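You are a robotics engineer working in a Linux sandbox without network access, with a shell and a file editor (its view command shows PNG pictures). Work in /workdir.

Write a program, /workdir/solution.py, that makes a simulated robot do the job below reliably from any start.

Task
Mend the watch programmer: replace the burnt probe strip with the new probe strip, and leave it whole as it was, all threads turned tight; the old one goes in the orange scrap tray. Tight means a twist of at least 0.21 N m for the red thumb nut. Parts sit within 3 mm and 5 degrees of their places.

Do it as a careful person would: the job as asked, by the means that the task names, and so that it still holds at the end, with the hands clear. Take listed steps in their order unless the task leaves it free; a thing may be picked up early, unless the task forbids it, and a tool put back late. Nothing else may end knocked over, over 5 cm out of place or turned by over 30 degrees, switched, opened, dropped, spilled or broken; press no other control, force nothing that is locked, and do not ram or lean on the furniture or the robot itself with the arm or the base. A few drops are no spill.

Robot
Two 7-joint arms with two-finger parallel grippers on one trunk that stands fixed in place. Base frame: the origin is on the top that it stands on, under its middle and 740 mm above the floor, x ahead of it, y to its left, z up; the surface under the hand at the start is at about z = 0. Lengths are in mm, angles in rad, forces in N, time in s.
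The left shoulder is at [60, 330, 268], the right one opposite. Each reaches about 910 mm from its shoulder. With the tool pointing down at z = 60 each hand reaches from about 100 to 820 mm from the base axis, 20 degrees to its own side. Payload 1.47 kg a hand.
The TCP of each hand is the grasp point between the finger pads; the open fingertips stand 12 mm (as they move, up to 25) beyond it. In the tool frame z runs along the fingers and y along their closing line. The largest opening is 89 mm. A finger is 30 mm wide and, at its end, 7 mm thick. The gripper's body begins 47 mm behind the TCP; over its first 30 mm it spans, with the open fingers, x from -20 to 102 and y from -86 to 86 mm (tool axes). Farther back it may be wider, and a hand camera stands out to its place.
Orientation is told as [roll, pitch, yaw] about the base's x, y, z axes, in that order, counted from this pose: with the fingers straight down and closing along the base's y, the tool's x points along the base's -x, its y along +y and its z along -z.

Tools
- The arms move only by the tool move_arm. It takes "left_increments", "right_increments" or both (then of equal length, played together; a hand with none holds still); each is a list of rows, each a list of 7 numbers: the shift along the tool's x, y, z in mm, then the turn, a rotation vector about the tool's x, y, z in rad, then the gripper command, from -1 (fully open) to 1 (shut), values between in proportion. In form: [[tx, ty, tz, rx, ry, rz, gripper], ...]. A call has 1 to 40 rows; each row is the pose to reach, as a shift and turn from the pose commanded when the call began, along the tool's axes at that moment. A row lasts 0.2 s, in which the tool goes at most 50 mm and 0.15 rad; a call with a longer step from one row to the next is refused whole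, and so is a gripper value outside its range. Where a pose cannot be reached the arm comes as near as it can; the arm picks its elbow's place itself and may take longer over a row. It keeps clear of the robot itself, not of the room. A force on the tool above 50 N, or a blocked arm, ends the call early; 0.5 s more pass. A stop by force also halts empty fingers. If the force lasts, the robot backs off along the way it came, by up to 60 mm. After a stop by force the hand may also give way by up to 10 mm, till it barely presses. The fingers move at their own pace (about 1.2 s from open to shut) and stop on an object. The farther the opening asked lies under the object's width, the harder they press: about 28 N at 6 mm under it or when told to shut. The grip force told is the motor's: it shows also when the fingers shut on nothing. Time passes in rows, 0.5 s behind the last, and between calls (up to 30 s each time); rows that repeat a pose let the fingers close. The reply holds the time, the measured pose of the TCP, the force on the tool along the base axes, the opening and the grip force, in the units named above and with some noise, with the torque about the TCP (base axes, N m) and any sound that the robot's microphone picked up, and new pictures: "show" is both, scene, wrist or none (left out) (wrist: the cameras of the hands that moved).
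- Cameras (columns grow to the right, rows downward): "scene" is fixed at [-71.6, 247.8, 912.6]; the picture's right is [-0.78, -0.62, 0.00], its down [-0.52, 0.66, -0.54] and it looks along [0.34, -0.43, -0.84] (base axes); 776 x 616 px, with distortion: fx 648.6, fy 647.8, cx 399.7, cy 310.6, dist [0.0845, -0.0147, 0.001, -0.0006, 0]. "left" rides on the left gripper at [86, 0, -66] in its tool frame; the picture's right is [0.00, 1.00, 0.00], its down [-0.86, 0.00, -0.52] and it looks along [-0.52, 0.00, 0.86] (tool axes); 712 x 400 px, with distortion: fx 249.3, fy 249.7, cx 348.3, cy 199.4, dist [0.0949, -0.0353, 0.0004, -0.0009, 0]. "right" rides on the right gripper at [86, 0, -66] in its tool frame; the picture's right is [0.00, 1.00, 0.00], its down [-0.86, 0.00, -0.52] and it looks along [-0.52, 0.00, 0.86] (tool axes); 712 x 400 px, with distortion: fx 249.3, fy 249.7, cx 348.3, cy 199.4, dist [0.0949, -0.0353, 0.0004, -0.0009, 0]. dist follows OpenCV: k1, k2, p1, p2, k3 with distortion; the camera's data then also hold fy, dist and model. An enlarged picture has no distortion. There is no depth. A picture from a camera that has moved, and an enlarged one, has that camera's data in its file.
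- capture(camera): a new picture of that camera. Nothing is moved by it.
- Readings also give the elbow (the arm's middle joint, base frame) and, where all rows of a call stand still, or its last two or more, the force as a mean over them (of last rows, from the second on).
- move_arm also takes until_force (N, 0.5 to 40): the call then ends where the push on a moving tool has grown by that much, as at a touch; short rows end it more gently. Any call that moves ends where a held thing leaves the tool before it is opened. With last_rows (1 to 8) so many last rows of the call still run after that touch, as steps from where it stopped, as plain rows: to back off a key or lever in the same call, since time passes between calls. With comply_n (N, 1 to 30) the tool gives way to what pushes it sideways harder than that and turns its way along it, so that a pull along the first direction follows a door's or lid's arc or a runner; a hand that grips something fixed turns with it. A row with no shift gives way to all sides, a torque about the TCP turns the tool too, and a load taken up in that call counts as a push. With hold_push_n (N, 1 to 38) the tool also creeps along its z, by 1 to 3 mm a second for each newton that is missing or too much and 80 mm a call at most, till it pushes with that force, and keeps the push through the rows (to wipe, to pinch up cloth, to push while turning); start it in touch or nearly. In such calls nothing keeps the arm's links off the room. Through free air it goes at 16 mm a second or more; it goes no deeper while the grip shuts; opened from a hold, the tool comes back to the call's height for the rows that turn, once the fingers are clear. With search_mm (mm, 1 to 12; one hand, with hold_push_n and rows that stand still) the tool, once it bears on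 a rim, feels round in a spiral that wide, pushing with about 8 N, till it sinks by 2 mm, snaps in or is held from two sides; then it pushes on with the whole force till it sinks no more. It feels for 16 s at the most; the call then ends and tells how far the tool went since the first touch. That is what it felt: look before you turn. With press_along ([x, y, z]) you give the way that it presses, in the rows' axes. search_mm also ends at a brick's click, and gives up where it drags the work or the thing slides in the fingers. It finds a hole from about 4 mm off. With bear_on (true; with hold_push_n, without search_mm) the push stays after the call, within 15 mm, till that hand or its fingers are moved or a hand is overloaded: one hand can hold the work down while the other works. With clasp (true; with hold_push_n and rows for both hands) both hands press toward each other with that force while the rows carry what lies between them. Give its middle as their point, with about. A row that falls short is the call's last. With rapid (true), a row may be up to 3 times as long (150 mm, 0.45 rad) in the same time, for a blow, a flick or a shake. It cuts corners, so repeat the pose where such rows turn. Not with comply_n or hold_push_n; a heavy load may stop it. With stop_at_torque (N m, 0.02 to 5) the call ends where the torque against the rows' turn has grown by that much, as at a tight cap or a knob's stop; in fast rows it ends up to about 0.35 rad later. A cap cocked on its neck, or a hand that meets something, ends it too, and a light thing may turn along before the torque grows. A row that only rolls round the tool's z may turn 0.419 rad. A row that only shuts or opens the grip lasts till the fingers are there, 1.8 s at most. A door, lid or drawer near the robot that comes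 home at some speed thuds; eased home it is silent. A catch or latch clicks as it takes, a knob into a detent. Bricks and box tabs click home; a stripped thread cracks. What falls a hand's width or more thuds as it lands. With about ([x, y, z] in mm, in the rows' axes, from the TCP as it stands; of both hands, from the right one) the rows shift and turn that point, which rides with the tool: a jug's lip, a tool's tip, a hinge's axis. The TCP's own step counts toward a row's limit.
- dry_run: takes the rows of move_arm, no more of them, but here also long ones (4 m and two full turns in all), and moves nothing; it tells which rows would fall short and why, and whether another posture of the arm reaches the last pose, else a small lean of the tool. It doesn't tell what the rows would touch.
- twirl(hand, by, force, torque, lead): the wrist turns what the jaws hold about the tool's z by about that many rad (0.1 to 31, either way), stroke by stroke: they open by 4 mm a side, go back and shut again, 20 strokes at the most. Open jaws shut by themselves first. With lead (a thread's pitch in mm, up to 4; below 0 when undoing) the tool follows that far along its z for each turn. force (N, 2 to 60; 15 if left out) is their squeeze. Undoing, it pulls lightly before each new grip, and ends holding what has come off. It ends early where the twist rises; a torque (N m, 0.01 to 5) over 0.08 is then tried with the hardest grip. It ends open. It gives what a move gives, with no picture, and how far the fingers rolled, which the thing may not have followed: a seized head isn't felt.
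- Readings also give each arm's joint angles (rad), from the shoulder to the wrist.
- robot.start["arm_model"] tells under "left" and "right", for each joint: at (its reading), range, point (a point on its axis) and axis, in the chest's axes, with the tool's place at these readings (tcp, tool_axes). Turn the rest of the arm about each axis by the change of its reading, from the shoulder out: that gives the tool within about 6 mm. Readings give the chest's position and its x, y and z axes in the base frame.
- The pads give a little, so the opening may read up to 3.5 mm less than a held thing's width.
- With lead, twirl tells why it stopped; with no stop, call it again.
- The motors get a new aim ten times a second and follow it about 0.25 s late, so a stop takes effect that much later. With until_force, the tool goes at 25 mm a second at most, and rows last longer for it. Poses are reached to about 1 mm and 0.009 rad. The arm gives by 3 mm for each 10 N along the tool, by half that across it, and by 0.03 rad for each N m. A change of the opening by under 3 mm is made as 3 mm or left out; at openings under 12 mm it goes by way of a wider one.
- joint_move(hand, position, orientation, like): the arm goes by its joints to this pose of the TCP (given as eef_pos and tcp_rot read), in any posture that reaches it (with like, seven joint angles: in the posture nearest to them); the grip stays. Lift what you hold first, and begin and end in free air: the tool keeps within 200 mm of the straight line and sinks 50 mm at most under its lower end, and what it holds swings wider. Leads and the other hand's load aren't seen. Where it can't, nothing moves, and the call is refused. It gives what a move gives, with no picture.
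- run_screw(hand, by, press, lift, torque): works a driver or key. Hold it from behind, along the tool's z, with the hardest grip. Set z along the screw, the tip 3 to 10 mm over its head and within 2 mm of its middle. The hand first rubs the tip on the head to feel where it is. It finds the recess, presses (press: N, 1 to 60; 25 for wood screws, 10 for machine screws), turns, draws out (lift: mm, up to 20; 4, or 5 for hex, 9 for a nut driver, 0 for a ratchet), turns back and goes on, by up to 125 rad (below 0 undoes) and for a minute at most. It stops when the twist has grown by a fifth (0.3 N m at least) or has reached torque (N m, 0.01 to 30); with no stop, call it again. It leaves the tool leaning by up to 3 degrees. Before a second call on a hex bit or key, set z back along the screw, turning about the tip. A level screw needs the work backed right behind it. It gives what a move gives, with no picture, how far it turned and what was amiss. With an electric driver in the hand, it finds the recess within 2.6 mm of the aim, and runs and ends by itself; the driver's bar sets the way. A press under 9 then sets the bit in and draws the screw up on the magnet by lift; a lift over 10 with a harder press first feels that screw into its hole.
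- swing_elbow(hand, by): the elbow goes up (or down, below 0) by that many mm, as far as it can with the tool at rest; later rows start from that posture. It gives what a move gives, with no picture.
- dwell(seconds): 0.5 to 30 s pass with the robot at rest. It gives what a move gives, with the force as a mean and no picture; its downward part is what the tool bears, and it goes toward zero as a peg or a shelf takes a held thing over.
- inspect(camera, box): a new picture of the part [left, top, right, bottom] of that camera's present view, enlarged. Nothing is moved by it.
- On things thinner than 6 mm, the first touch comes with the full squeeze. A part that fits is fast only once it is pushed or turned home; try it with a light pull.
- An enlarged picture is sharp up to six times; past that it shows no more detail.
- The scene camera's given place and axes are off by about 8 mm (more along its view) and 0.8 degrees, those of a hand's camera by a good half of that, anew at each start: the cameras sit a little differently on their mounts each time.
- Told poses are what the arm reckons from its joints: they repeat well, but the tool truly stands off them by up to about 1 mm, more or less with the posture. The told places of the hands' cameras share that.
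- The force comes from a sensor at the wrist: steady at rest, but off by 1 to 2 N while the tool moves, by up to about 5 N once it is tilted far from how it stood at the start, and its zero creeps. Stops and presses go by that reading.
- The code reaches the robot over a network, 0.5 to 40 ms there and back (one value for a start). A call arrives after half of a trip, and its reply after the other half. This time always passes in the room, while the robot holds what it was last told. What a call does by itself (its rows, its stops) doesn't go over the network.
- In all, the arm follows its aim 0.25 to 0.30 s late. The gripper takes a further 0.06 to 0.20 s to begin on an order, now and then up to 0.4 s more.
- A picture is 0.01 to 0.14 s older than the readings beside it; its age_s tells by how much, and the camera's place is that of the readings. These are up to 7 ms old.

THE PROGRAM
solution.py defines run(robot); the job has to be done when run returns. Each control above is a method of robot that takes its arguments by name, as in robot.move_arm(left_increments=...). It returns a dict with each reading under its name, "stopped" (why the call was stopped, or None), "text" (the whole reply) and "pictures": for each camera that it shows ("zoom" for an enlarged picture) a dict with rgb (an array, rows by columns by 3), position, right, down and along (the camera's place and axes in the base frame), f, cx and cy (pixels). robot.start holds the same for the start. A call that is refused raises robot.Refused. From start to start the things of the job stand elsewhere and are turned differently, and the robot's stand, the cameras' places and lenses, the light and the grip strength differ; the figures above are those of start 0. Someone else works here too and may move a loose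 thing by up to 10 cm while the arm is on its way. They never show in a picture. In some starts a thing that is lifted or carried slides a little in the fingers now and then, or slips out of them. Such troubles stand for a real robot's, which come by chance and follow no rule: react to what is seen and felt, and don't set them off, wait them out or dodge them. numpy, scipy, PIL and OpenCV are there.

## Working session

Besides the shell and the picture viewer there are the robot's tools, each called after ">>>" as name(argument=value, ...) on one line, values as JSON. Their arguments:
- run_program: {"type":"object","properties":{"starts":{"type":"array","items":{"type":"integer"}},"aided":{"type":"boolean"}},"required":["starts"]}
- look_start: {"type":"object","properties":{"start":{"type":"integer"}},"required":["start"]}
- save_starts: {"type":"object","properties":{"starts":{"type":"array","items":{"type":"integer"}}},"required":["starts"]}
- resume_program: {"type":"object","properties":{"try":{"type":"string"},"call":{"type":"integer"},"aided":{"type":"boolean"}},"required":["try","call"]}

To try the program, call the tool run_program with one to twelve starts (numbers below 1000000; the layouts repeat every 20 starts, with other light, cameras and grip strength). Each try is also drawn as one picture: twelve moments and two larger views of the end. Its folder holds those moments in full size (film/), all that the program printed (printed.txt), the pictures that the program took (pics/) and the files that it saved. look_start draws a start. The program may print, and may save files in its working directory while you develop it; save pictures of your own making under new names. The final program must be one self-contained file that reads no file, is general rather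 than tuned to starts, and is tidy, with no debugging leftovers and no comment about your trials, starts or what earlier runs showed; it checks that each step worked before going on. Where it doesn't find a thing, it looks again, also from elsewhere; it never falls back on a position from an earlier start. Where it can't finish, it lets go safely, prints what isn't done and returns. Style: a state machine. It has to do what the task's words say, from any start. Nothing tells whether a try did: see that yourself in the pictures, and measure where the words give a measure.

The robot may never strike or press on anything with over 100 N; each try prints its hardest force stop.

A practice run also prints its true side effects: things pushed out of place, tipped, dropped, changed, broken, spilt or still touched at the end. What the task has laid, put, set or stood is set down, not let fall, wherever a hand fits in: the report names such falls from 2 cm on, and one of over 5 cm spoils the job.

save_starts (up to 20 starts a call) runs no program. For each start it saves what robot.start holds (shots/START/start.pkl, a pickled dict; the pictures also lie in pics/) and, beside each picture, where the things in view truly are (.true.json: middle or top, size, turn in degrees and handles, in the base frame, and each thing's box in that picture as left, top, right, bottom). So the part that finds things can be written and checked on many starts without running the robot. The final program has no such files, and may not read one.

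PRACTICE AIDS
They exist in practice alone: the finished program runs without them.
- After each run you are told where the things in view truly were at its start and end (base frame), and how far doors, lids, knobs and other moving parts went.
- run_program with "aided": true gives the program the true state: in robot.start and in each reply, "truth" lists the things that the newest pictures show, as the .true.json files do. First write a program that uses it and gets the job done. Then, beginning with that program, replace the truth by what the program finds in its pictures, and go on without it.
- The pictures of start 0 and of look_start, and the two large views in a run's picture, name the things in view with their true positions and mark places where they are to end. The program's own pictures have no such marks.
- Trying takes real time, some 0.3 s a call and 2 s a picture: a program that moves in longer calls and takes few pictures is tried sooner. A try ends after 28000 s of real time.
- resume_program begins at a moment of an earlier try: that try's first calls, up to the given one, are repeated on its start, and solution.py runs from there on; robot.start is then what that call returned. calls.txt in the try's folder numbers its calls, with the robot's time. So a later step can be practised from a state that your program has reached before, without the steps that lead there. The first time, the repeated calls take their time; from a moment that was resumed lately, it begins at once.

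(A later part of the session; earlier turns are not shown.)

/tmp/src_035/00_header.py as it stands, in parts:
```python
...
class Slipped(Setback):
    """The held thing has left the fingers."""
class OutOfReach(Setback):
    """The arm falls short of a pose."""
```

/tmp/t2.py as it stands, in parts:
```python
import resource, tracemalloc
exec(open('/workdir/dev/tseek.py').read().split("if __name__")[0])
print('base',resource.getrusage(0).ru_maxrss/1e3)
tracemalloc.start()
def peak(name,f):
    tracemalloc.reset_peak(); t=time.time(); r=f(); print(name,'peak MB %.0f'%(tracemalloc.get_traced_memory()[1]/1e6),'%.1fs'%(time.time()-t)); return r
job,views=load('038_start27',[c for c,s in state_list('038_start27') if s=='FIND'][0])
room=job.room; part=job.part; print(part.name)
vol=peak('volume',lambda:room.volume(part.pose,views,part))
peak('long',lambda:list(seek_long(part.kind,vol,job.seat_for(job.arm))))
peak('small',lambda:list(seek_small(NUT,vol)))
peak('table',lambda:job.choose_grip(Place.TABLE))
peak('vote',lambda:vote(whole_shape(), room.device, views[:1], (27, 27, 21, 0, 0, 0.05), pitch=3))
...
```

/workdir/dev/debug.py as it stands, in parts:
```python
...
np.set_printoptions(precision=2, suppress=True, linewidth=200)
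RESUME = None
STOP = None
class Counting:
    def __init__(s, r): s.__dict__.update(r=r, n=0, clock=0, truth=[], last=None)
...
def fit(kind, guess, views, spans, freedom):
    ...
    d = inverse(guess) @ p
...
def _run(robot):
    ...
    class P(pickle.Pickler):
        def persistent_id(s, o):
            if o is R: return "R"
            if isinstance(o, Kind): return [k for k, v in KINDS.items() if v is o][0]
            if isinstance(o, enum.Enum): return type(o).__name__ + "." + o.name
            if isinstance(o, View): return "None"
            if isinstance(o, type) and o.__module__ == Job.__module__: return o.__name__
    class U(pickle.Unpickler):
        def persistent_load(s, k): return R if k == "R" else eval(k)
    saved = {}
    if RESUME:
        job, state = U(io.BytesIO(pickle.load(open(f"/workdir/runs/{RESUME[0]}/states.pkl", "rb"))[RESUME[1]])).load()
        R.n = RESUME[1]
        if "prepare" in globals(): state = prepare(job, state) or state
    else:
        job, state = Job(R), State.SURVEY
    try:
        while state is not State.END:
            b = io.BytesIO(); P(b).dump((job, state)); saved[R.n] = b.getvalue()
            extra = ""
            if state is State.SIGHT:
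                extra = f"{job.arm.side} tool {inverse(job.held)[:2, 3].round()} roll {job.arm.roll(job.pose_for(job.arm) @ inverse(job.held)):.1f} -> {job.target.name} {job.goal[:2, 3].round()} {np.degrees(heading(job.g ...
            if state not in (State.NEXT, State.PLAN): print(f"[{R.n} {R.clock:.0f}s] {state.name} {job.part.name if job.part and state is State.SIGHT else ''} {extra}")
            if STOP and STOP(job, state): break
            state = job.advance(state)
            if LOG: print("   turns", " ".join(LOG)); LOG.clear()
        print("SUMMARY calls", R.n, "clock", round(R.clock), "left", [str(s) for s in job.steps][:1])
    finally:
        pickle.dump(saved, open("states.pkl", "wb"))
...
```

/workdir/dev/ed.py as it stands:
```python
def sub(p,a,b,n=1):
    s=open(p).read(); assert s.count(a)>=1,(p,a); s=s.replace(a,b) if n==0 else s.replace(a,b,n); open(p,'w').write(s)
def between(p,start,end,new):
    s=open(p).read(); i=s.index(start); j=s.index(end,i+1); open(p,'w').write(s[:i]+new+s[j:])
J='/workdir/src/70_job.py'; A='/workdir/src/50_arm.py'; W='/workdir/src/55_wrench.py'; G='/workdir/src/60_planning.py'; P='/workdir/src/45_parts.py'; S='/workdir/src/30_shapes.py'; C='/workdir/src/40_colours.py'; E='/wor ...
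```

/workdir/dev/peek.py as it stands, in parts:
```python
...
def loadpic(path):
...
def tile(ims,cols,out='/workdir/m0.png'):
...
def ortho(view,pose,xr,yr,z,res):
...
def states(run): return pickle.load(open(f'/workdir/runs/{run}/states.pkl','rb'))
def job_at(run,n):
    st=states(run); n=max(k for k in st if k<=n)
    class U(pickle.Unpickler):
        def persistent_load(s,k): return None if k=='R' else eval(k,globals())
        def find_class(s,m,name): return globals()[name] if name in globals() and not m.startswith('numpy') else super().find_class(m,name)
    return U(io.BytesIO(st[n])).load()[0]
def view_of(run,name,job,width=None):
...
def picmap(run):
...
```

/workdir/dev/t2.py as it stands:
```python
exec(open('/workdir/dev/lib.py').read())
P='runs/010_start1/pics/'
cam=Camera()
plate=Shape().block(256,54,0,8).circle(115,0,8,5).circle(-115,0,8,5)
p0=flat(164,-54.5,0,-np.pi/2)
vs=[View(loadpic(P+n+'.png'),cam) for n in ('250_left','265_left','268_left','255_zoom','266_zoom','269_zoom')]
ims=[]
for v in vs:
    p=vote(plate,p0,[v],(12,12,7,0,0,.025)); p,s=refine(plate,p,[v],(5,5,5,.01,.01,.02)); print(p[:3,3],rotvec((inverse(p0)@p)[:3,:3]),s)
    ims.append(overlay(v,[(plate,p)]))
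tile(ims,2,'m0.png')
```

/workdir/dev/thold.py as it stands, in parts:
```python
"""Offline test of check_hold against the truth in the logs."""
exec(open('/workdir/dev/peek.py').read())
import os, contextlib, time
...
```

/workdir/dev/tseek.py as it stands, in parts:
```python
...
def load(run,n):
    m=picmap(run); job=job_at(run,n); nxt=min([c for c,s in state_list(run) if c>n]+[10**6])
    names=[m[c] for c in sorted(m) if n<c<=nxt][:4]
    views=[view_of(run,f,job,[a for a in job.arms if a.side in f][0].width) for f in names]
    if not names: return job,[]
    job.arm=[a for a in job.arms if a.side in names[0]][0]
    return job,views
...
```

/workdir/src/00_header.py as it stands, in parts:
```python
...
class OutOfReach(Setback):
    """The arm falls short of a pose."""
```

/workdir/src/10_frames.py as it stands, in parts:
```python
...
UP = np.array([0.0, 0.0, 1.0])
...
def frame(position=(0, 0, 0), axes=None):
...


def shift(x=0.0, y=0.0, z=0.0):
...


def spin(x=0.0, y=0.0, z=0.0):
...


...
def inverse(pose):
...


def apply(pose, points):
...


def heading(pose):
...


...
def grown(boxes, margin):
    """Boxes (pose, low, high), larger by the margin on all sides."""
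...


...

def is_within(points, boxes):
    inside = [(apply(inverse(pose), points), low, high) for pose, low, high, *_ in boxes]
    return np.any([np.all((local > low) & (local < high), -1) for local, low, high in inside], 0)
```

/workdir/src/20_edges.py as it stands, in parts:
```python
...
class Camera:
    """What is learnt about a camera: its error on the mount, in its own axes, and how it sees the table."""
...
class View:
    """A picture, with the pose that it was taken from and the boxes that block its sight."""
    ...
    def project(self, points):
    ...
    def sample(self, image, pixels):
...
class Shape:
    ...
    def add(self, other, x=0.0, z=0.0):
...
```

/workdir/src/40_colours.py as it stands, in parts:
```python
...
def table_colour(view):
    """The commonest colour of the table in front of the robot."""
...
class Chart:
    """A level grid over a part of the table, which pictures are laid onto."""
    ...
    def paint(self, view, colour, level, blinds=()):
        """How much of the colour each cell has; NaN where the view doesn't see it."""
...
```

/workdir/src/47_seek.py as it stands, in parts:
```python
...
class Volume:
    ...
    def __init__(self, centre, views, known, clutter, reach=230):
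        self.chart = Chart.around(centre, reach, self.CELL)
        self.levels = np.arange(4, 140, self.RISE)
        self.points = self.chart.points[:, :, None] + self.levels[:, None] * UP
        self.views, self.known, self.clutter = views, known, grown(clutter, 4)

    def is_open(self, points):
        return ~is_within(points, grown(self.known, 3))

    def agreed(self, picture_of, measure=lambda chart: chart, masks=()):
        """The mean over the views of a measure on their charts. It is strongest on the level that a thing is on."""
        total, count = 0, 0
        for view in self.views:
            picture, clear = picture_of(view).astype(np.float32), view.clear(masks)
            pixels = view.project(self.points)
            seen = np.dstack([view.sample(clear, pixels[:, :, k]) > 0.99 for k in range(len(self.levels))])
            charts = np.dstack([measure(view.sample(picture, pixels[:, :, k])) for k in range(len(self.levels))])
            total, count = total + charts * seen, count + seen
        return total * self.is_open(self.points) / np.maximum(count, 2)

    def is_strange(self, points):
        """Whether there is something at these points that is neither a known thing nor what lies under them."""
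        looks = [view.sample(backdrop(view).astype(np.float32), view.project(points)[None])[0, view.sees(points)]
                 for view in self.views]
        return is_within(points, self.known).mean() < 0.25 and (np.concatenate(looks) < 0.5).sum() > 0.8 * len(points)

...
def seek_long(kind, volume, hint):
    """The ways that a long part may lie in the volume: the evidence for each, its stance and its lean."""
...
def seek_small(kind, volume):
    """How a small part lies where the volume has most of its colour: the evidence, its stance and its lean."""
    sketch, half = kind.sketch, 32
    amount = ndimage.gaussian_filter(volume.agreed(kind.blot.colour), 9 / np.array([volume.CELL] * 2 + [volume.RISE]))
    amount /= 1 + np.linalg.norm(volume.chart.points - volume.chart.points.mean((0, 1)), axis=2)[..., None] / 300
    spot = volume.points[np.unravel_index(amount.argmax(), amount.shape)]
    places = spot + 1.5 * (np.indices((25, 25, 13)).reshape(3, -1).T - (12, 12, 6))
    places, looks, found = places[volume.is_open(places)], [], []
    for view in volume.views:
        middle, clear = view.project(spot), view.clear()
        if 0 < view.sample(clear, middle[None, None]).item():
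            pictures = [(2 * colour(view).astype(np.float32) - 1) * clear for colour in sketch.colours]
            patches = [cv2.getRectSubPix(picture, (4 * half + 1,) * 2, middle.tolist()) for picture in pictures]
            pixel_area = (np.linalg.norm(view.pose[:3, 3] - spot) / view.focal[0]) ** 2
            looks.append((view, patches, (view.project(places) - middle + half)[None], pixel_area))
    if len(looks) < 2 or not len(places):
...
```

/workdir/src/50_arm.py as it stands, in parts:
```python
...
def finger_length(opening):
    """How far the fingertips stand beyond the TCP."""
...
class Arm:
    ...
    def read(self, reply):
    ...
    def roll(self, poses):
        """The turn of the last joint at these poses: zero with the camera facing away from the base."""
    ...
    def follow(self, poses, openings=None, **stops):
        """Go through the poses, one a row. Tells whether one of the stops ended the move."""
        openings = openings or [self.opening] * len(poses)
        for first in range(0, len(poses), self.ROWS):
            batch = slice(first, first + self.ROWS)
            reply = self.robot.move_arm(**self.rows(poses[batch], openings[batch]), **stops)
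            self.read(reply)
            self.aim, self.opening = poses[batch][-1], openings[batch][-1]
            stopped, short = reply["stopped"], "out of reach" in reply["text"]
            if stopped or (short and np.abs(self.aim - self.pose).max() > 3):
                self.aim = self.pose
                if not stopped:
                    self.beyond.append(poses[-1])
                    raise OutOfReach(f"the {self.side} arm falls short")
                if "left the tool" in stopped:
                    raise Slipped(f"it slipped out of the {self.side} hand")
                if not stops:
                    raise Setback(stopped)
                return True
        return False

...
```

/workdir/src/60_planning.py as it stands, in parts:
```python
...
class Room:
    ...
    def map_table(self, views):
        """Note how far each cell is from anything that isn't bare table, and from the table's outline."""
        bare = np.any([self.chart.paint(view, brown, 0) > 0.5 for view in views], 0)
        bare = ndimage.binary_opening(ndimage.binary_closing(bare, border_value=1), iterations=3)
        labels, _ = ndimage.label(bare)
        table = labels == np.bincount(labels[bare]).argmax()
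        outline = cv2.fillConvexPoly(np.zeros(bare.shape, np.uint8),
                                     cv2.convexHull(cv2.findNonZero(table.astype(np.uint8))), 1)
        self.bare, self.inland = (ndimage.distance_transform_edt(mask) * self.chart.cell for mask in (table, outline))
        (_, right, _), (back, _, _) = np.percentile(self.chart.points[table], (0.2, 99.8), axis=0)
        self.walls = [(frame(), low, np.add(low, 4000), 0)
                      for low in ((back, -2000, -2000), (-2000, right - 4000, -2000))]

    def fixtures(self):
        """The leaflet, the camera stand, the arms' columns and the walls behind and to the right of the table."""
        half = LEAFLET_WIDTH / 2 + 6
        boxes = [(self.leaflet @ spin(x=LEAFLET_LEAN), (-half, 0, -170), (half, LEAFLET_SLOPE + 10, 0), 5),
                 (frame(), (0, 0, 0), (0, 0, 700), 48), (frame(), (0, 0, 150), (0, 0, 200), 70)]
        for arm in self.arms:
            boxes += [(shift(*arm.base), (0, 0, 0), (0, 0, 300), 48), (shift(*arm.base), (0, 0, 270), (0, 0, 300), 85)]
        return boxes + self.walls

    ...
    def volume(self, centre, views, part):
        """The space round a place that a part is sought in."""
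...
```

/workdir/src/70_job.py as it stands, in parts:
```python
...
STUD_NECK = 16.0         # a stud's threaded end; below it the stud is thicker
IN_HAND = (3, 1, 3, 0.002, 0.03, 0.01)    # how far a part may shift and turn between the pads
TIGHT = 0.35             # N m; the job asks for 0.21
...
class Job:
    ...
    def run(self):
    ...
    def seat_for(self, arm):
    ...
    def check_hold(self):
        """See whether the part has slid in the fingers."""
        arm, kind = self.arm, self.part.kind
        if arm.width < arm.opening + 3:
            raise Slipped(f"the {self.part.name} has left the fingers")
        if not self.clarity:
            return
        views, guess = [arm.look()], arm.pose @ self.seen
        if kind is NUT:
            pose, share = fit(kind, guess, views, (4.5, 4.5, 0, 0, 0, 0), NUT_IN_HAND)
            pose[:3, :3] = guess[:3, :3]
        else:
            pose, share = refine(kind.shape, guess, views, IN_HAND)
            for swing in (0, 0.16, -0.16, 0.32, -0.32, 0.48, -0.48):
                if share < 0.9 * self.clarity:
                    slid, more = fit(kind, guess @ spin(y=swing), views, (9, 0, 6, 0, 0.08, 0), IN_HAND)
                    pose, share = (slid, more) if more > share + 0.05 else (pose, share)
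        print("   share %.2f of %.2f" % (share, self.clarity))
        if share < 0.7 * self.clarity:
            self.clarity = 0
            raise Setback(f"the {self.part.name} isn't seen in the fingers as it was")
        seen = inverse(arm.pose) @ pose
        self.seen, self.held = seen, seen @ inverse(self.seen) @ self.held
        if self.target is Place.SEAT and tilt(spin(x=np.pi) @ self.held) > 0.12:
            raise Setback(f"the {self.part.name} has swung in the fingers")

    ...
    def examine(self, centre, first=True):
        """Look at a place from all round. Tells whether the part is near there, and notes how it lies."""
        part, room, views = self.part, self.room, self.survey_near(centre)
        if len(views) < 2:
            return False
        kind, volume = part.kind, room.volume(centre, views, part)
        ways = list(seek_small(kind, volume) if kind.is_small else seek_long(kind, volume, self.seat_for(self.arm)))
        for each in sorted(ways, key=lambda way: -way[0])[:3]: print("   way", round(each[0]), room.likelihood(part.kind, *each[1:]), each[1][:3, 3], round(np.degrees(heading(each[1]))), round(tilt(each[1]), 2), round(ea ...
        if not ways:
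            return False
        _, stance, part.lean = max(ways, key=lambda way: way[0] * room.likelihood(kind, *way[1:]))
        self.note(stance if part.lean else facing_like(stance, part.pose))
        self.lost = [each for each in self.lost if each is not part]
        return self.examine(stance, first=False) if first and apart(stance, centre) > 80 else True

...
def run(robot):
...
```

```bash
cd /workdir && cat > /tmp/e.py <<'EOF'
exec(open('/workdir/dev/ed.py').read())
sub(J,"IN_HAND = (3, 1, 3, 0.002, 0.03, 0.01)","IN_HAND = (0.3, 1, 3, 0.002, 0.03, 0.01)")
between(J,"            for swing in (0, 0.16","        print(\"   share","""            pads = arm.pose @ shift(z=finger_length(arm.width) - 10)
            for sideways, swing in itertools.product((0, 12), (0, 0.16, -0.16, 0.32, -0.32, 0.48, -0.48)):
                if share < (0.7 if sideways else 0.9) * self.clarity:
                    sunk = pads @ shift(z=4.5) @ spin(y=swing) @ inverse(pads) @ guess
                    slid, more = fit(kind, sunk, views, (sideways, 0, 4.5, 0, 0.08, 0), IN_HAND)
                    pose, share = (slid, more) if more > share + 0.05 else (pose, share)
""")
EOF
python3 /tmp/e.py;  time OMP_NUM_THREADS=1 python3 dev/thold.py '032_*' '033_*' '035_*' '037_*' '038_*'
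```

```text
032_start7 283 LIFT clamp bar moved [9.2 0.4 0.1] err [9.2 0.4 0. ] old [ 9.2  0.4 -0. ] pitch -1 0.50 of 0.50 
032_start7 285 CARRY clamp bar moved [ 9.6 -0.2 -0.1] err [ 9.6 -0.3  0. ] old [ 9.6 -0.3 -0.1] pitch 3 0.49 of 0.50 
032_start7 335 LIFT clamp bar moved [ 9.6  0.  -0.1] err [ 9.6  0.  -0. ] old [ 9.6 -0.  -0. ] pitch 0 0.50 of 0.50 
032_start7 337 CARRY clamp bar moved [9.  0.5 0.2] err [ 9.   0.6 -0.3] old [ 9.   0.6 -0.3] pitch 0 0.50 of 0.50 
032_start7 355 LIFT clamp bar moved [9.4 0.3 0.1] err [9.4 0.3 0. ] old [9.4 0.3 0.1] pitch -1 0.50 of 0.50 
032_start7 357 CARRY clamp bar moved [ 9.6 -0.1 -0.7] err [ 9.6 -0.2 -0.7] old [ 9.6 -0.2 -0.7] pitch -0 0.47 of 0.50 
032_start7 406 LIFT clamp bar moved [ 9.1 -0.6 -0.1] err [ 9.1 -0.6 -0.3] old [ 9.1 -0.6 -0.3] pitch -3 0.50 of 0.50 
032_start7 408 CARRY clamp bar moved [ 9.5 -0.1 -0.4] err [ 9.5  0.  -0.5] old [ 9.5 -0.  -0.5] pitch -0 0.50 of 0.50 
032_start7 426 LIFT clamp bar moved [9.7 0.2 0.3] err [9.7 0.2 0.3] old [9.7 0.2 0.3] pitch -1 0.50 of 0.50 
032_start7 428 CARRY clamp bar moved [ 9.5 -0.3  0.2] err [ 9.4 -0.4 -0.1] old [ 9.4 -0.4 -0.1] pitch -6 0.50 of 0.50 
032_start7 477 LIFT clamp bar moved [9.4 0.2 0.1] err [ 9.4  0.2 -0. ] old [ 9.4  0.2 -0. ] pitch -2 0.50 of 0.50 
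032_start7 479 CARRY clamp bar moved [ 8.8  0.8 -0.3] err [ 8.8  0.9 -0.4] old [ 8.8  0.9 -0.4] pitch 5 0.50 of 0.50 
032_start7 499 LIFT clamp bar moved [ 9.3  0.1 -0.4] err [ 9.3  0.1 -0.5] old [ 9.3  0.1 -0.5] pitch -1 0.50 of 0.50 
032_start7 501 CARRY clamp bar moved [ 8.6  0.5 -0.3] err [ 8.6  0.4 -0.5] old [ 8.6  0.4 -0.5] pitch -4 0.47 of 0.50 
032_start7 552 LIFT clamp bar moved [ 8.8  0.3 -0.5] err [ 8.8  0.3 -0.5] old [ 8.8  0.3 -0.5] pitch -0 0.50 of 0.50 
032_start7 554 CARRY clamp bar moved [ 9.1 -0.2 -0.2] err [ 9.1 -0.1 -0.6] old [ 9.1 -0.1 -0.6] pitch -0 0.49 of 0.50 
032_start7 574 LIFT clamp bar moved [8.8 0.7 0.4] err [8.8 0.7 0.4] old [8.8 0.7 0.4] pitch -1 0.50 of 0.50 
032_start7 576 CARRY clamp bar moved [8.6 0.4 0.5] err [8.6 0.3 0.2] old [8.6 0.3 0.2] pitch -5 0.50 of 0.50 
032_start7 627 LIFT clamp bar moved [ 8.7 -0.1  0. ] err [ 8.7 -0.1 -0.1] old [ 8.7 -0.1 -0.1] pitch -2 0.50 of 0.50 
032_start7 629 CARRY clamp bar moved [ 9.3  0.9 -0.3] err [ 9.3  1.  -0.2] old [ 9.3  1.  -0.2] pitch 3 0.49 of 0.50 
032_start7 649 LIFT clamp bar moved [9.4 0.3 0.3] err [9.4 0.3 0.2] old [9.4 0.3 0.2] pitch -1 0.50 of 0.50 
032_start7 651 CARRY clamp bar moved [ 9.6 -0.2 -0.4] err [ 9.6 -0.2 -0.4] old [ 9.6 -0.3 -0.5] pitch 1 0.47 of 0.50 
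032_start7 701 LIFT clamp bar moved [8.8 0.3 0. ] err [ 8.8  0.3 -0.1] old [ 8.8  0.3 -0.1] pitch -2 0.50 of 0.50 
032_start7 703 CARRY clamp bar moved [ 9.3  0.2 -0.2] err [ 9.3  0.3 -0.4] old [ 9.3  0.3 -0.4] pitch -2 0.50 of 0.50 
032_start7 723 LIFT clamp bar moved [8.7 0.8 0.1] err [8.7 0.8 0. ] old [8.7 0.8 0. ] pitch -1 0.50 of 0.50 
032_start7 725 CARRY clamp bar moved [ 9.  -0.3 -0.3] err [ 8.9 -0.5 -0.8] old [ 8.9 -0.5 -0.8] pitch -9 0.50 of 0.50 
032_start7 775 LIFT clamp bar moved [ 9.2 -0.5 -0.1] err [ 9.2 -0.5 -0.1] old [ 9.2 -0.5 -0.1] pitch -0 0.50 of 0.50 
032_start7 777 CARRY clamp bar moved [ 9.3 -0.2 -0.3] err [ 9.3 -0.1 -0.5] old [ 9.3 -0.1 -0.5] pitch 0 0.49 of 0.50 
033_start10 190 LIFT burnt pro moved [1.2 0.2 0.6] err [ 0.3  0.2 -2.4] old [ 1.   0.2 -0.6] pitch 62 0.73 of 0.86 
033_start15 321 CARRY clamp bar moved [2.4 0.3 0.8] err [ 2.4  0.2 -0.5] old [ 1.2  0.2 -0.1] pitch -1 0.86 of 0.94 
033_start19 214 LIFT new probe moved [0.  0.1 0.4] err [0.1 0.1 0.1] old [-3.1  0.1  0.5] pitch 7 0.88 of 0.93 
033_start19 216 CARRY new probe moved [-2.2 -0.1 -0. ] err [-2.2 -0.1 -0.1] old [-0.5 -0.1 -0.2] pitch -7 0.84 of 0.93 
035_start2 183 LIFT clamp bar moved [ 1.7 -0.4  0.5] err [ 3.1 -0.4 -0.6] old [-0.1 -0.4 -1.3] pitch -37 0.78 of 0.81 
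035_start3 295 CARRY new probe moved [1.  0.1 0. ] err [ 1.1 -0.  -0.8] old [ 6.8 -0.2 -3.9] pitch -4 0.71 of 0.78 
035_start3 378 LIFT nest plat moved [ 2.  -0.3  0.1] err [ 2.  -0.3  0.1] old [ 2.  -0.3  0. ] pitch -1 0.86 of 0.88 
035_start3 415 LIFT clamp bar moved [ 0.9 -0.3  0.2] err [ 0.9 -0.3  0.1] old [-7.8 -0.3  0. ] pitch -1 0.57 of 0.61 
035_start3 417 CARRY clamp bar moved [-7.5 -0.7 -0.6] err [-7.6 -0.6 -1.2] old [-7.6 -0.6 -1.2] pitch -7 0.47 of 0.61 
035_start3 464 LIFT clamp bar moved [-7.8  0.5 -1.4] err [-7.9  0.5 -1.4] old [-7.9  0.5 -1.4] pitch -9 0.47 of 0.61 
035_start3 466 CARRY clamp bar moved [-7.4  0.1  0.1] err [-7.4 -0.   0.1] old [-7.1 -0.   0. ] pitch 3 0.69 of 0.61 
035_start4 146 LIFT clamp bar moved [ 0.5 -1.3  8.2] err [ 0.4 -1.3  0.5] old [-3.3 -1.3  0.2] pitch 14 0.69 of 0.84 
035_start4 148 CARRY clamp bar moved [-3.  -0.5  0.4] err [-3.  -0.5 -0.5] old [-0.2 -0.5 -0.6] pitch 5 0.72 of 0.84 
037_start21 173 LIFT nest plat moved [2.2 1.  0.4] err [2.2 1.  0.3] old [2.2 1.  0.3] pitch 2 0.95 of 0.91 
038_start22 195 CARRY burnt pro moved [ 1.4 -0.1 -0.3] err [ 2.8 -0.4 -0.6] old [ 3.6 -0.2  0.1] pitch 5 0.91 of 0.91 
038_start22 221 CARRY new probe moved [-0.7 -0.2  0.1] err [-0.5 -0.2 -3.3] old [ 2.5 -0.3 -2.8] pitch 27 0.79 of 0.91 
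038_start23 174 CARRY nest plat moved [0.7 0.3 2.7] err [0.8 0.3 0.2] old [ 0.9  0.3 -0.3] pitch -2 0.83 of 0.92 
038_start27 236 CARRY burnt pro moved [ 1.1  0.3 -0.9] err [ 1.1  0.2 -0.9] old [ 3.5  0.2 -0.9] pitch 2 0.84 of 0.92 
038_start29 199 CARRY burnt pro moved [ 1.2 -0.6 -0.5] err [ 1.2 -0.7 -0.7] old [ 4.5 -0.7 -1.1] pitch 2 0.87 of 0.77 
038_start32 223 LIFT new probe moved [-0.   0.5  2.7] err [-0.   0.5 -0.3] old [ 0.   0.5 -0.2] pitch 0 0.93 of 0.89 
burnt pro 37 rms new [1.09 0.61 0.77] old [1.52 0.6  0.77]
clamp bar 138 rms new [4.36 0.47 0.65] old [4.39 0.47 0.65]
nest plat 102 rms new [0.85 0.52 0.39] old [0.87 0.52 0.39]
new probe 50 rms new [0.9  0.44 0.66] old [1.47 0.44 0.83]
real	0m49.702s
user	0m15.939s
sys	1m14.550s
```

```bash
cd /workdir && python3 - <<'EOF'
import re
s=open('/workdir/dev/tseek.py').read()
s=s.replace("names=[m[c] for c in sorted(m) if n<c<=nxt][:4]","names=[m[c] for c in sorted(m) if n<c<=nxt]\n    names=names[[k for k,f in enumerate(names+['scene']) if 'scene' in f][0]+1:][:4] if any('scene' in f for f in names[:3]) else names[:4]")
open('/workdir/dev/tseek.py','w').write(s)
EOF
OMP_NUM_THREADS=1 python3 /tmp/t2.py
```

```text
base 85.872
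nest plate
volume peak MB 75 0.1s
long peak MB 1072 54.3s
small peak MB 1027 6.4s
table peak MB 113 1.0s
vote peak MB 82 0.1s
blot peak MB 89 1.6s
1194.712
321.029126
```

```bash
cd /workdir && cat > /tmp/e.py <<'EOF'
exec(open('/workdir/dev/ed.py').read())
K='/workdir/src/47_seek.py'
s=open(F).read(); i=s.index("def is_within")
open(F,'w').write(s[:i]+'''def is_within(points, boxes):
    inside = np.zeros(points.shape[:-1], bool)
    for pose, low, high, *_ in boxes:
        local = apply(inverse(pose), points)
        inside |= np.all((local > low) & (local < high), -1)
    return inside
''')
between(K,"        self.points = self.chart.points[:, :, None]","    def is_strange",'''        self.views, self.known, self.clutter = views, known, grown(clutter, 4)
        self.open = [self.is_open(self.chart.points + level * UP) for level in self.levels]

    def is_open(self, points):
        return ~is_within(points, grown(self.known, 3))

    def agreed(self, picture_of, measure=lambda chart: chart, masks=()):
        """The mean over the views of a measure on their charts. It is strongest on the level that a thing is on."""
        looks = [(view, picture_of(view).astype(np.float32), view.clear(masks)) for view in self.views]
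        layers = []
        for level, is_open in zip(self.levels, self.open):
            total = count = np.float32(0)
            for view, picture, clear in looks:
                pixels = view.project(self.chart.points + level * UP)
                seen = view.sample(clear, pixels) > 0.99
                total, count = total + measure(view.sample(picture, pixels)) * seen, count + seen
            layers.append(total * is_open / np.maximum(count, 2))
        return np.dstack(layers)

''')
sub(K,"""    amount /= 1 + np.linalg.norm(volume.chart.points - volume.chart.points.mean((0, 1)), axis=2)[..., None] / 300
    spot = volume.points[np.unravel_index(amount.argmax(), amount.shape)]
""","""    amount /= 1 + np.linalg.norm(volume.chart.points - volume.chart.points.mean((0, 1)), axis=2)[..., None] / 300
    i, j, k = np.unravel_index(amount.argmax(), amount.shape)
    spot = volume.chart.points[i, j] + volume.levels[k] * UP
""")
# debug: keep the saved states small
sub(D,"""            if isinstance(o, View): return "None"
""","""            if isinstance(o, View): return "None"
            if isinstance(o, Chart): return "Chart()"
            if isinstance(o, np.ndarray) and o.size > 20000:
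                BIG.setdefault(hash(o.tobytes()), o); return f"BIG[{hash(o.tobytes())}]"
""")
sub(D,"RESUME = None\n","RESUME = None\nBIG = {}\n")
sub(D,"""        job, state = U(io.BytesIO(pickle.load(open(f"/workdir/runs/{RESUME[0]}/states.pkl", "rb"))[RESUME[1]])).load()
""","""        old = pickle.load(open(f"/workdir/runs/{RESUME[0]}/states.pkl", "rb")); BIG.update(old.get(-1, {}))
        job, state = U(io.BytesIO(old[RESUME[1]])).load(); del old
""")
sub(D,"    saved = {}\n","    saved = {-1: BIG}\n")
sub(D,"""print("SUMMARY calls", R.n, "clock", round(R.clock),""","""print("SUMMARY calls", R.n, "clock", round(R.clock), "MB", __import__("resource").getrusage(0).ru_maxrss // 1000,""")
sub('/workdir/dev/peek.py',"n=max(k for k in st if k<=n)\n","n=max(k for k in st if k<=n); globals()['BIG']=st.get(-1,{})\n")
EOF
python3 /tmp/e.py; OMP_NUM_THREADS=1 python3 /tmp/t2.py; cat >> /tmp/t2.py <<'EOF'
tracemalloc.stop()
import cProfile,pstats
cProfile.run('list(seek_long(part.kind,vol,job.seat_for(job.arm)))','/tmp/p'); pstats.Stats('/tmp/p').sort_stats('tottime').print_stats(10)
EOF
OMP_NUM_THREADS=1 python3 /tmp/t2.py | tail -16 | cut -c1-130
```

```text
base 85.712
nest plate
volume peak MB 39 1.5s
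long peak MB 111 38.0s
small peak MB 58 4.4s
table peak MB 72 1.0s
vote peak MB 41 0.1s
blot peak MB 48 1.9s
402.0
321.029126
   Ordered by: internal time
   List reduced from 261 to 10 due to restriction <10>

   ncalls  tottime  percall  cumtime  percall filename:lineno(function)
     8651   11.560    0.001   12.153    0.001 {built-in method builtins.sum}
    94888    3.459    0.000    3.459    0.000 {method 'reduce' of 'numpy.ufunc' objects}
       61    2.971    0.049    6.483    0.106 <string>:188(vote)
      420    2.654    0.006    2.654    0.006 {built-in method scipy.ndimage._nd_image.uniform_filter1d}
        4    1.924    0.481   20.895    5.224 <string>:41(bars)
      420    1.703    0.004    2.128    0.005 <string>:107(at)
    14487    1.022    0.000    1.151    0.000 <string>:32(pixels)
      676    0.981    0.001    4.046    0.006 <string>:54(sees)
    89276    0.892    0.000    0.921    0.000 <string>:50(apply)
```

```bash
cd /workdir && cat > /tmp/t.py <<'EOF'
exec(open('/workdir/dev/peek.py').read())
run='038_start31'
for n in (125,126,128,130):
    job=job_at(run,n); arm=job.arm
    t=job.goal@inverse(job.held)
    print(n,'goal',job.goal[:3,3],'tool z',t[:3,2],'x',t[:3,0],'wrist',(t@shift(z=-250))[:3,3],'| arm',arm.pose[:3,3],arm.pose[:3,2],arm.force,arm.torque,'roll',arm.roll(t))
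EOF
python3 /tmp/t.py; ls runs/038_start31/film runs/038_start31
```

```text
125 goal [208. 472.   0.] tool z [ 0.35 -0.84 -0.41] x [ 0.16 -0.38  0.91] wrist [114.2  695.95 128.03] | arm [161.4 114.4  33.1] [-0.01  0.24 -0.97] [ 0.1  0.  -0.1] [-0.01  0.02  0.  ] roll -2.0032568172433396
126 goal [208. 472.   0.] tool z [ 0.35 -0.84 -0.41] x [ 0.16 -0.38  0.91] wrist [114.2  695.95 128.03] | arm [202.5 483.9  52.1] [ 0.3  -0.71 -0.63] [ 0.3 -0.2  0.1] [ 0.03  0.06 -0.03] roll -2.0032568172433396
128 goal [208. 472.   0.] tool z [ 0.35 -0.84 -0.41] x [ 0.16 -0.38  0.91] wrist [114.2  695.95 128.03] | arm [202.4 484.5  53.4] [ 0.3  -0.72 -0.63] [ 0.2 -0.3 -0.1] [ 0.03  0.04 -0.01] roll -2.0032568172433396
130 goal [208. 472.   0.] tool z [ 0.35 -0.84 -0.41] x [ 0.16 -0.38  0.91] wrist [114.2  695.95 128.03] | arm [202.2 479.6  53.2] [ 0.32 -0.76 -0.57] [0.5 0.  0. ] [ 0.    0.07 -0.06] roll -2.0032568172433396
runs/038_start31:
calls.txt
film
film.png
log.txt
pics
printed.txt
solution.py
states.pkl

runs/038_start31/film:
00_0s.png
01_17s.png
02_37s.png
03_56s.png
04_83s.png
05_100s.png
06_129s.png
07_153s.png
08_187s.png
09_226s.png
10_287s.png
11_336s.png
```

```bash
cd /workdir && ls runs/038_start31/pics | head -12 | tr '\n' ' '; cat > /tmp/t.py <<'EOF'
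exec(open('/workdir/dev/peek.py').read())
run='038_start31'; m=picmap(run); job=job_at(run,125)
vs=[view_of(run,m[c],job) for c in sorted(m)[:3]]
tile([v.rgb.astype('u1')[...,::-1] for v in vs[:2]]+[ortho(vs[0],frame(),(-200,700),(100,900),0,1.6), cv2.applyColorMap(np.clip(job.room.inland.T[::-1],0,255).astype('u1'),2)],2)
print(job.room.walls)
EOF
python3 /tmp/t.py
```

```text
000_left.json 000_left.png 000_right.json 000_right.png 000_scene.json 000_scene.png 009_left.json 009_left.png 013_right.json 013_right.png 016_scene.json 016_scene.png [(array([[1., 0., 0., 0.],
       [0., 1., 0., 0.],
       [0., 0., 1., 0.],
       [0., 0., 0., 1.]]), (np.float64(796.0), -2000, -2000), array([4796., 2000., 2000.]), 0), (array([[1., 0., 0., 0.],
       [0., 1., 0., 0.],
       [0., 0., 1., 0.],
       [0., 0., 0., 1.]]), (-2000, np.float64(-4796.0), -2000), array([2000., -796., 2000.]), 0)]
```

View /workdir/m0.png

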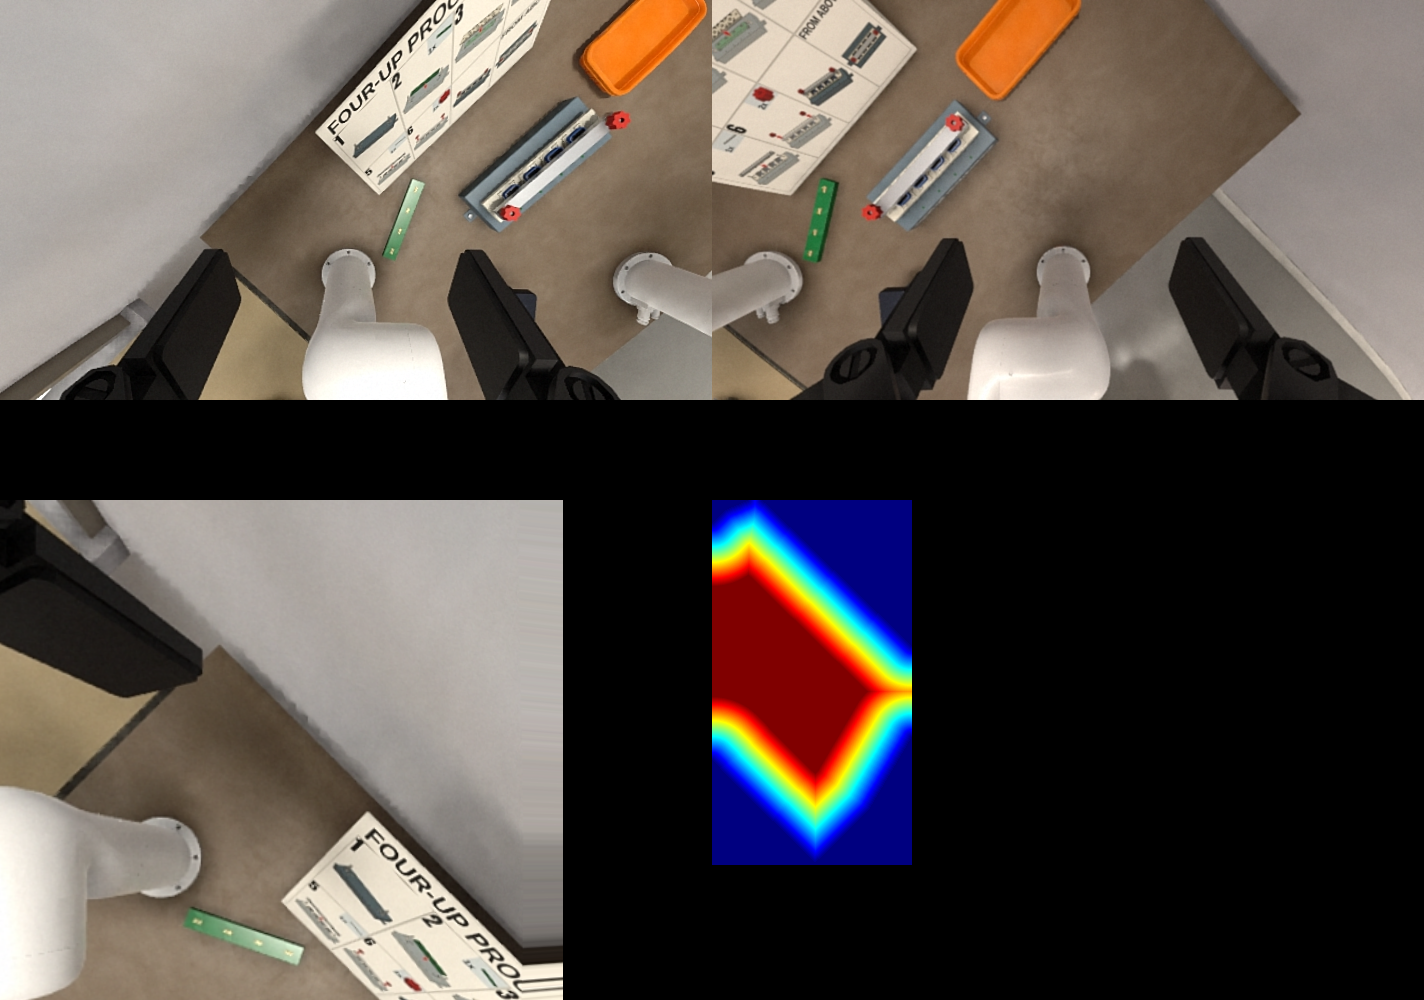

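```bash
cd /workdir && cat > /tmp/e.py <<'EOF'
exec(open('/workdir/dev/ed.py').read())
between(G,"        (_, right, _), (back, _, _)","    def fixtures","""        right, back, _ = np.percentile(apply(inverse(self.device), self.chart.points[table]), 99.8, axis=0)
        self.walls = [(self.device, low, np.add(low, 4000), 0) for low in ((right, -2000, -2000), (-2000, back, -2000))]

""")
between(A,"                if not stopped:\n                    self.beyond","        return False\n\n    def venture","""                if stopped and "left the tool" in stopped:
                    raise Slipped(f"it slipped out of the {self.side} hand")
                if stopped and stops:
                    return True
                self.beyond.append(poses[-1])
                raise OutOfReach(stopped or f"the {self.side} arm falls short")
""")
sub(H,'"""The arm falls short of a pose."""','"""The arm falls short of a pose, or something is in its way."""')
EOF
python3 /tmp/e.py; cat > /tmp/t.py <<'EOF'
exec(open('/workdir/dev/peek.py').read())
import os
for d in sorted(glob.glob('/workdir/runs/038_*')):
    run=os.path.basename(d)
    if not os.path.exists(d+'/states.pkl'): continue
    m=picmap(run); job=job_at(run,45)
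    vs=[view_of(run,m[c],job) for c in sorted(m)[:3]]
    old=job.room.walls
    job.room.map_table(vs)
    print(run,job.room.device[:2,3],'%.0f'%np.degrees(heading(job.room.device)),'right %.0f back %.0f'%(job.room.walls[0][1][0],job.room.walls[1][1][1]),'old',old[0][1][0],old[1][2][1], 'leaflet',(inverse(job.room.device)@job.room.leaflet)[:2,3])
EOF
OMP_NUM_THREADS=1 python3 /tmp/t.py; rm -rf runs/00* runs/01* runs/02* runs/036*; for f in runs/03[0-4]*/states.pkl; do case $f in *033_start1/*|*033_start17/*) ;; *) rm $f;; esac; done; du -sh runs
```

```text
038_start22 [380.14  95.51] -90 right 625 back 402 old 780.0 -532.0 leaflet [-125.56  129.2 ]
038_start23 [ 229.84 -205.31] -90 right 623 back 397 old 624.0 -824.0 leaflet [-85.42 150.71]
038_start24 [230.04 -53.92] -90 right 626 back 404 old 632.0 -680.0 leaflet [-72.46 119.63]
038_start25 [280.09  -4.96] -90 right 623 back 398 old 676.0 -628.0 leaflet [ 39.81 149.85]
038_start26 [230.28 -55.09] -90 right 621 back 403 old 632.0 -676.0 leaflet [-124.86  184.39]
038_start27 [ 279.71 -155.25] -90 right 633 back 400 old 680.0 -788.0 leaflet [ 61.07 150.46]
038_start29 [ 280.33 -105.16] -90 right 619 back 398 old 676.0 -724.0 leaflet [ -9.88 179.94]
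038_start30 [230.41 -54.52] -90 right 621 back 566 old 796.0 -676.0 leaflet [ 40.   170.01]
038_start31 [307.78 -53.01] -45 right 618 back 399 old 796.0 -796.0 leaflet [-52.65 179.01]
038_start32 [ 329.18 -154.82] -90 right 678 back 467 old 796.0 -832.8639999999996 leaflet [  1.09 159.91]
7.0G	runs
```

```bash
cd /workdir && cat > /tmp/t.py <<'EOF'
exec(open('/workdir/dev/peek.py').read())
ims=[]
for run in ('038_start30','038_start32','038_start31'):
    m=picmap(run); job=job_at(run,45); room=job.room
    vs=[view_of(run,m[c],job) for c in sorted(m)[:3]]
    for v in vs: ims.append(ortho(v,frame(),(0,800),(-840,620),0,4))
    b=[np.nan_to_num(room.chart.paint(v,brown,0)) for v in vs]
    ims.append((np.dstack(b).transpose(1,0,2)[::-1]*255).astype('u1'))
tile(ims,6)
EOF
OMP_NUM_THREADS=1 python3 /tmp/t.py
```

```text
(no output)
```

View /workdir/m0.png

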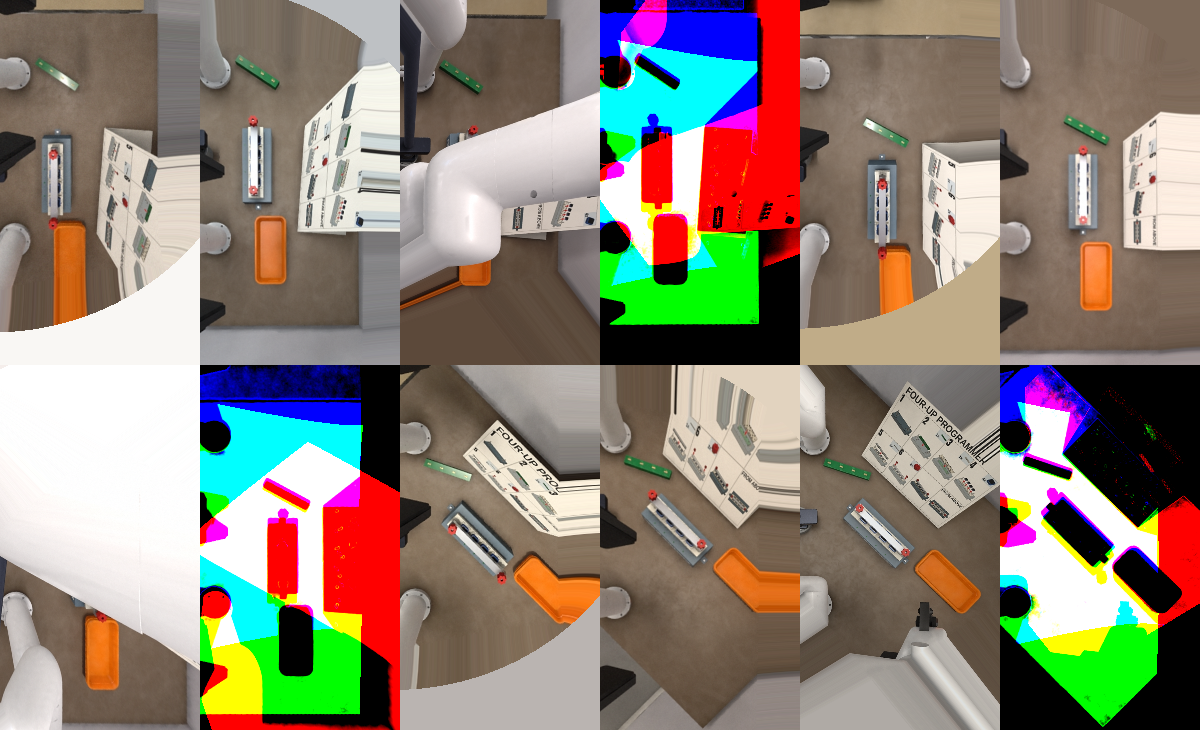

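```bash
cd /workdir && cat > /tmp/t.py <<'EOF'
exec(open('/workdir/dev/peek.py').read())
import os
rows=[]
for d in sorted(glob.glob('/workdir/runs/03[3578]_*')):
    run=os.path.basename(d); 
    fs=sorted(glob.glob(d+'/pics/*.png'),key=lambda f:int(f.split('/')[-1].split('_')[0]))[3:6]
    out=[]
    for f in fs:
        v=View(loadpic(f),Camera()); t=table_colour(v); v.camera.table=t
        ch=Chart(); p=ch.paint(v,brown,0)
        out.append('%s %4.0f %.2f %2.0f%%'%(f.split('_')[-1][:1],t[0],t[0]/t[2],100*np.nansum(p)/p.size))
    print(run.ljust(12),' | '.join(out))
EOF
OMP_NUM_THREADS=1 python3 /tmp/t.py; grep -n "scene" src/*.py
```

```text
033_start1   l  117 1.41 39% | r  111 1.28 39% | s   92 1.31 39%
033_start10  l  108 1.51 33% | r  103 1.34 34% | s  101 1.56 33%
033_start12  l   93 1.36 38% | r  108 1.43 45% | s  101 1.51 34%
033_start13  l  115 1.33 34% | r  115 1.07 44% | s   85 1.27 16%
033_start14  l   96 1.20 29% | r  100 1.13 41% | s  106 1.16 33%
033_start15  l  104 1.37 35% | r  108 1.44 38% | s   88 1.37 45%
033_start16  l  112 1.56 34% | r  104 1.29 44% | s   97 1.37 37%
033_start17  l  130 1.39 39% | r  129 1.31 37% | s  139 1.40 43%
033_start19  l  122 1.34 36% | r  125 1.33 37% | s  109 1.30 41%
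033_start2   l  107 1.35 41% | r  131 1.26 36% | s  108 1.32 47%
033_start8   l  100 1.38 36% | r   91 1.19 36% | s  105 1.27 39%
033_start9   l  100 1.21 38% | r  111 1.31 43% | s  107 1.16 43%
035_start0   l  133 1.46 33% | r  112 1.54 37% | s  105 1.55 29%
035_start10  l  106 1.51 33% | r  103 1.36 35% | s  101 1.55 33%
035_start2   l  107 1.35 41% | r  132 1.25 36% | s  108 1.33 47%
035_start3   l  117 1.30 31% | r  254 1.23 38% | s  121 1.43 35%
035_start4   l   92 1.52 29% | r   99 1.37 34% | s  118 1.64 36%
035_start5   l  165 1.40 38% | r  131 1.42 37% | s  137 1.39 38%
035_start6   l  127 1.83 33% | r  119 1.44 37% | s  105 1.49 33%
035_start7   l   89 1.40 35% | r  101 1.41 41% | s  106 1.30 42%
035_start8   l  100 1.38 36% | r   92 1.20 36% | s  105 1.27 39%
035_start9   l  100 1.21 38% | r  111 1.31 43% | s  105 1.16 43%
037_start20  l   91 1.31 32% | r   95 1.45 36% | s   88 1.41 29%
037_start21  l   87 1.41 38% | r  121 1.40 39% | s  118 1.28 37%
038_start21  l   87 1.41 38% | r  121 1.40 39% | s  118 1.28 37%
038_start22  l  121 1.38 42% | r  115 1.36 36% | s  133 1.38 45%
038_start23  l  137 1.49 31% | r  144 1.39 44% | s  125 1.38 33%
038_start24  l  100 1.23 30% | r   90 1.29 34% | s   91 1.32 32%
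038_start25  l  116 1.24 38% | r  116 1.16 35% | s  113 1.19 37%
038_start26  l  100 1.47 33% | r   97 1.40 36% | s   98 1.42 35%
038_start27  l  115 1.35 40% | r  131 1.31 44% | s   94 1.43 27%
038_start28  l  120 1.33 36% | r  116 1.29 36% | s  126 1.31 40%
038_start29  l   96 1.44 38% | r  112 1.45 42% | s  108 1.38 48%
038_start30  l  121 1.38 35% | r  126 1.28 37% | s  225 1.04 39%
038_start31  l  135 1.41 30% | r  127 1.46 38% | s  113 1.37 35%
038_start32  l  132 1.32 40% | r  138 1.34 47% | s  249 1.03 46%
src/70_job.py:56:        self.scene_camera = Camera()
src/70_job.py:150:    def scene(self):
src/70_job.py:151:        return View(self.robot.capture(camera="scene")["pictures"]["scene"], self.scene_camera)
src/70_job.py:154:        """Pictures of the whole table from both hands at this height, and from the scene camera."""
src/70_job.py:163:        views.append(self.scene())
src/70_job.py:206:        hand_views = [view for view in self.views if view.camera is not self.scene_camera]
src/70_job.py:228:        scene = self.views[-1]
src/70_job.py:229:        score, seen = NUT_PAIR.find([scene], Chart.around(room.device, 200))
src/70_job.py:231:            scene.camera.error[:3] += (room.device - seen)[:3, 3] @ scene.told[:3, :3]
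src/70_job.py:659:            if self.find_tray([self.held_view()]) or self.find_tray([each.look() for each in self.parked] + [self.scene()]):
```

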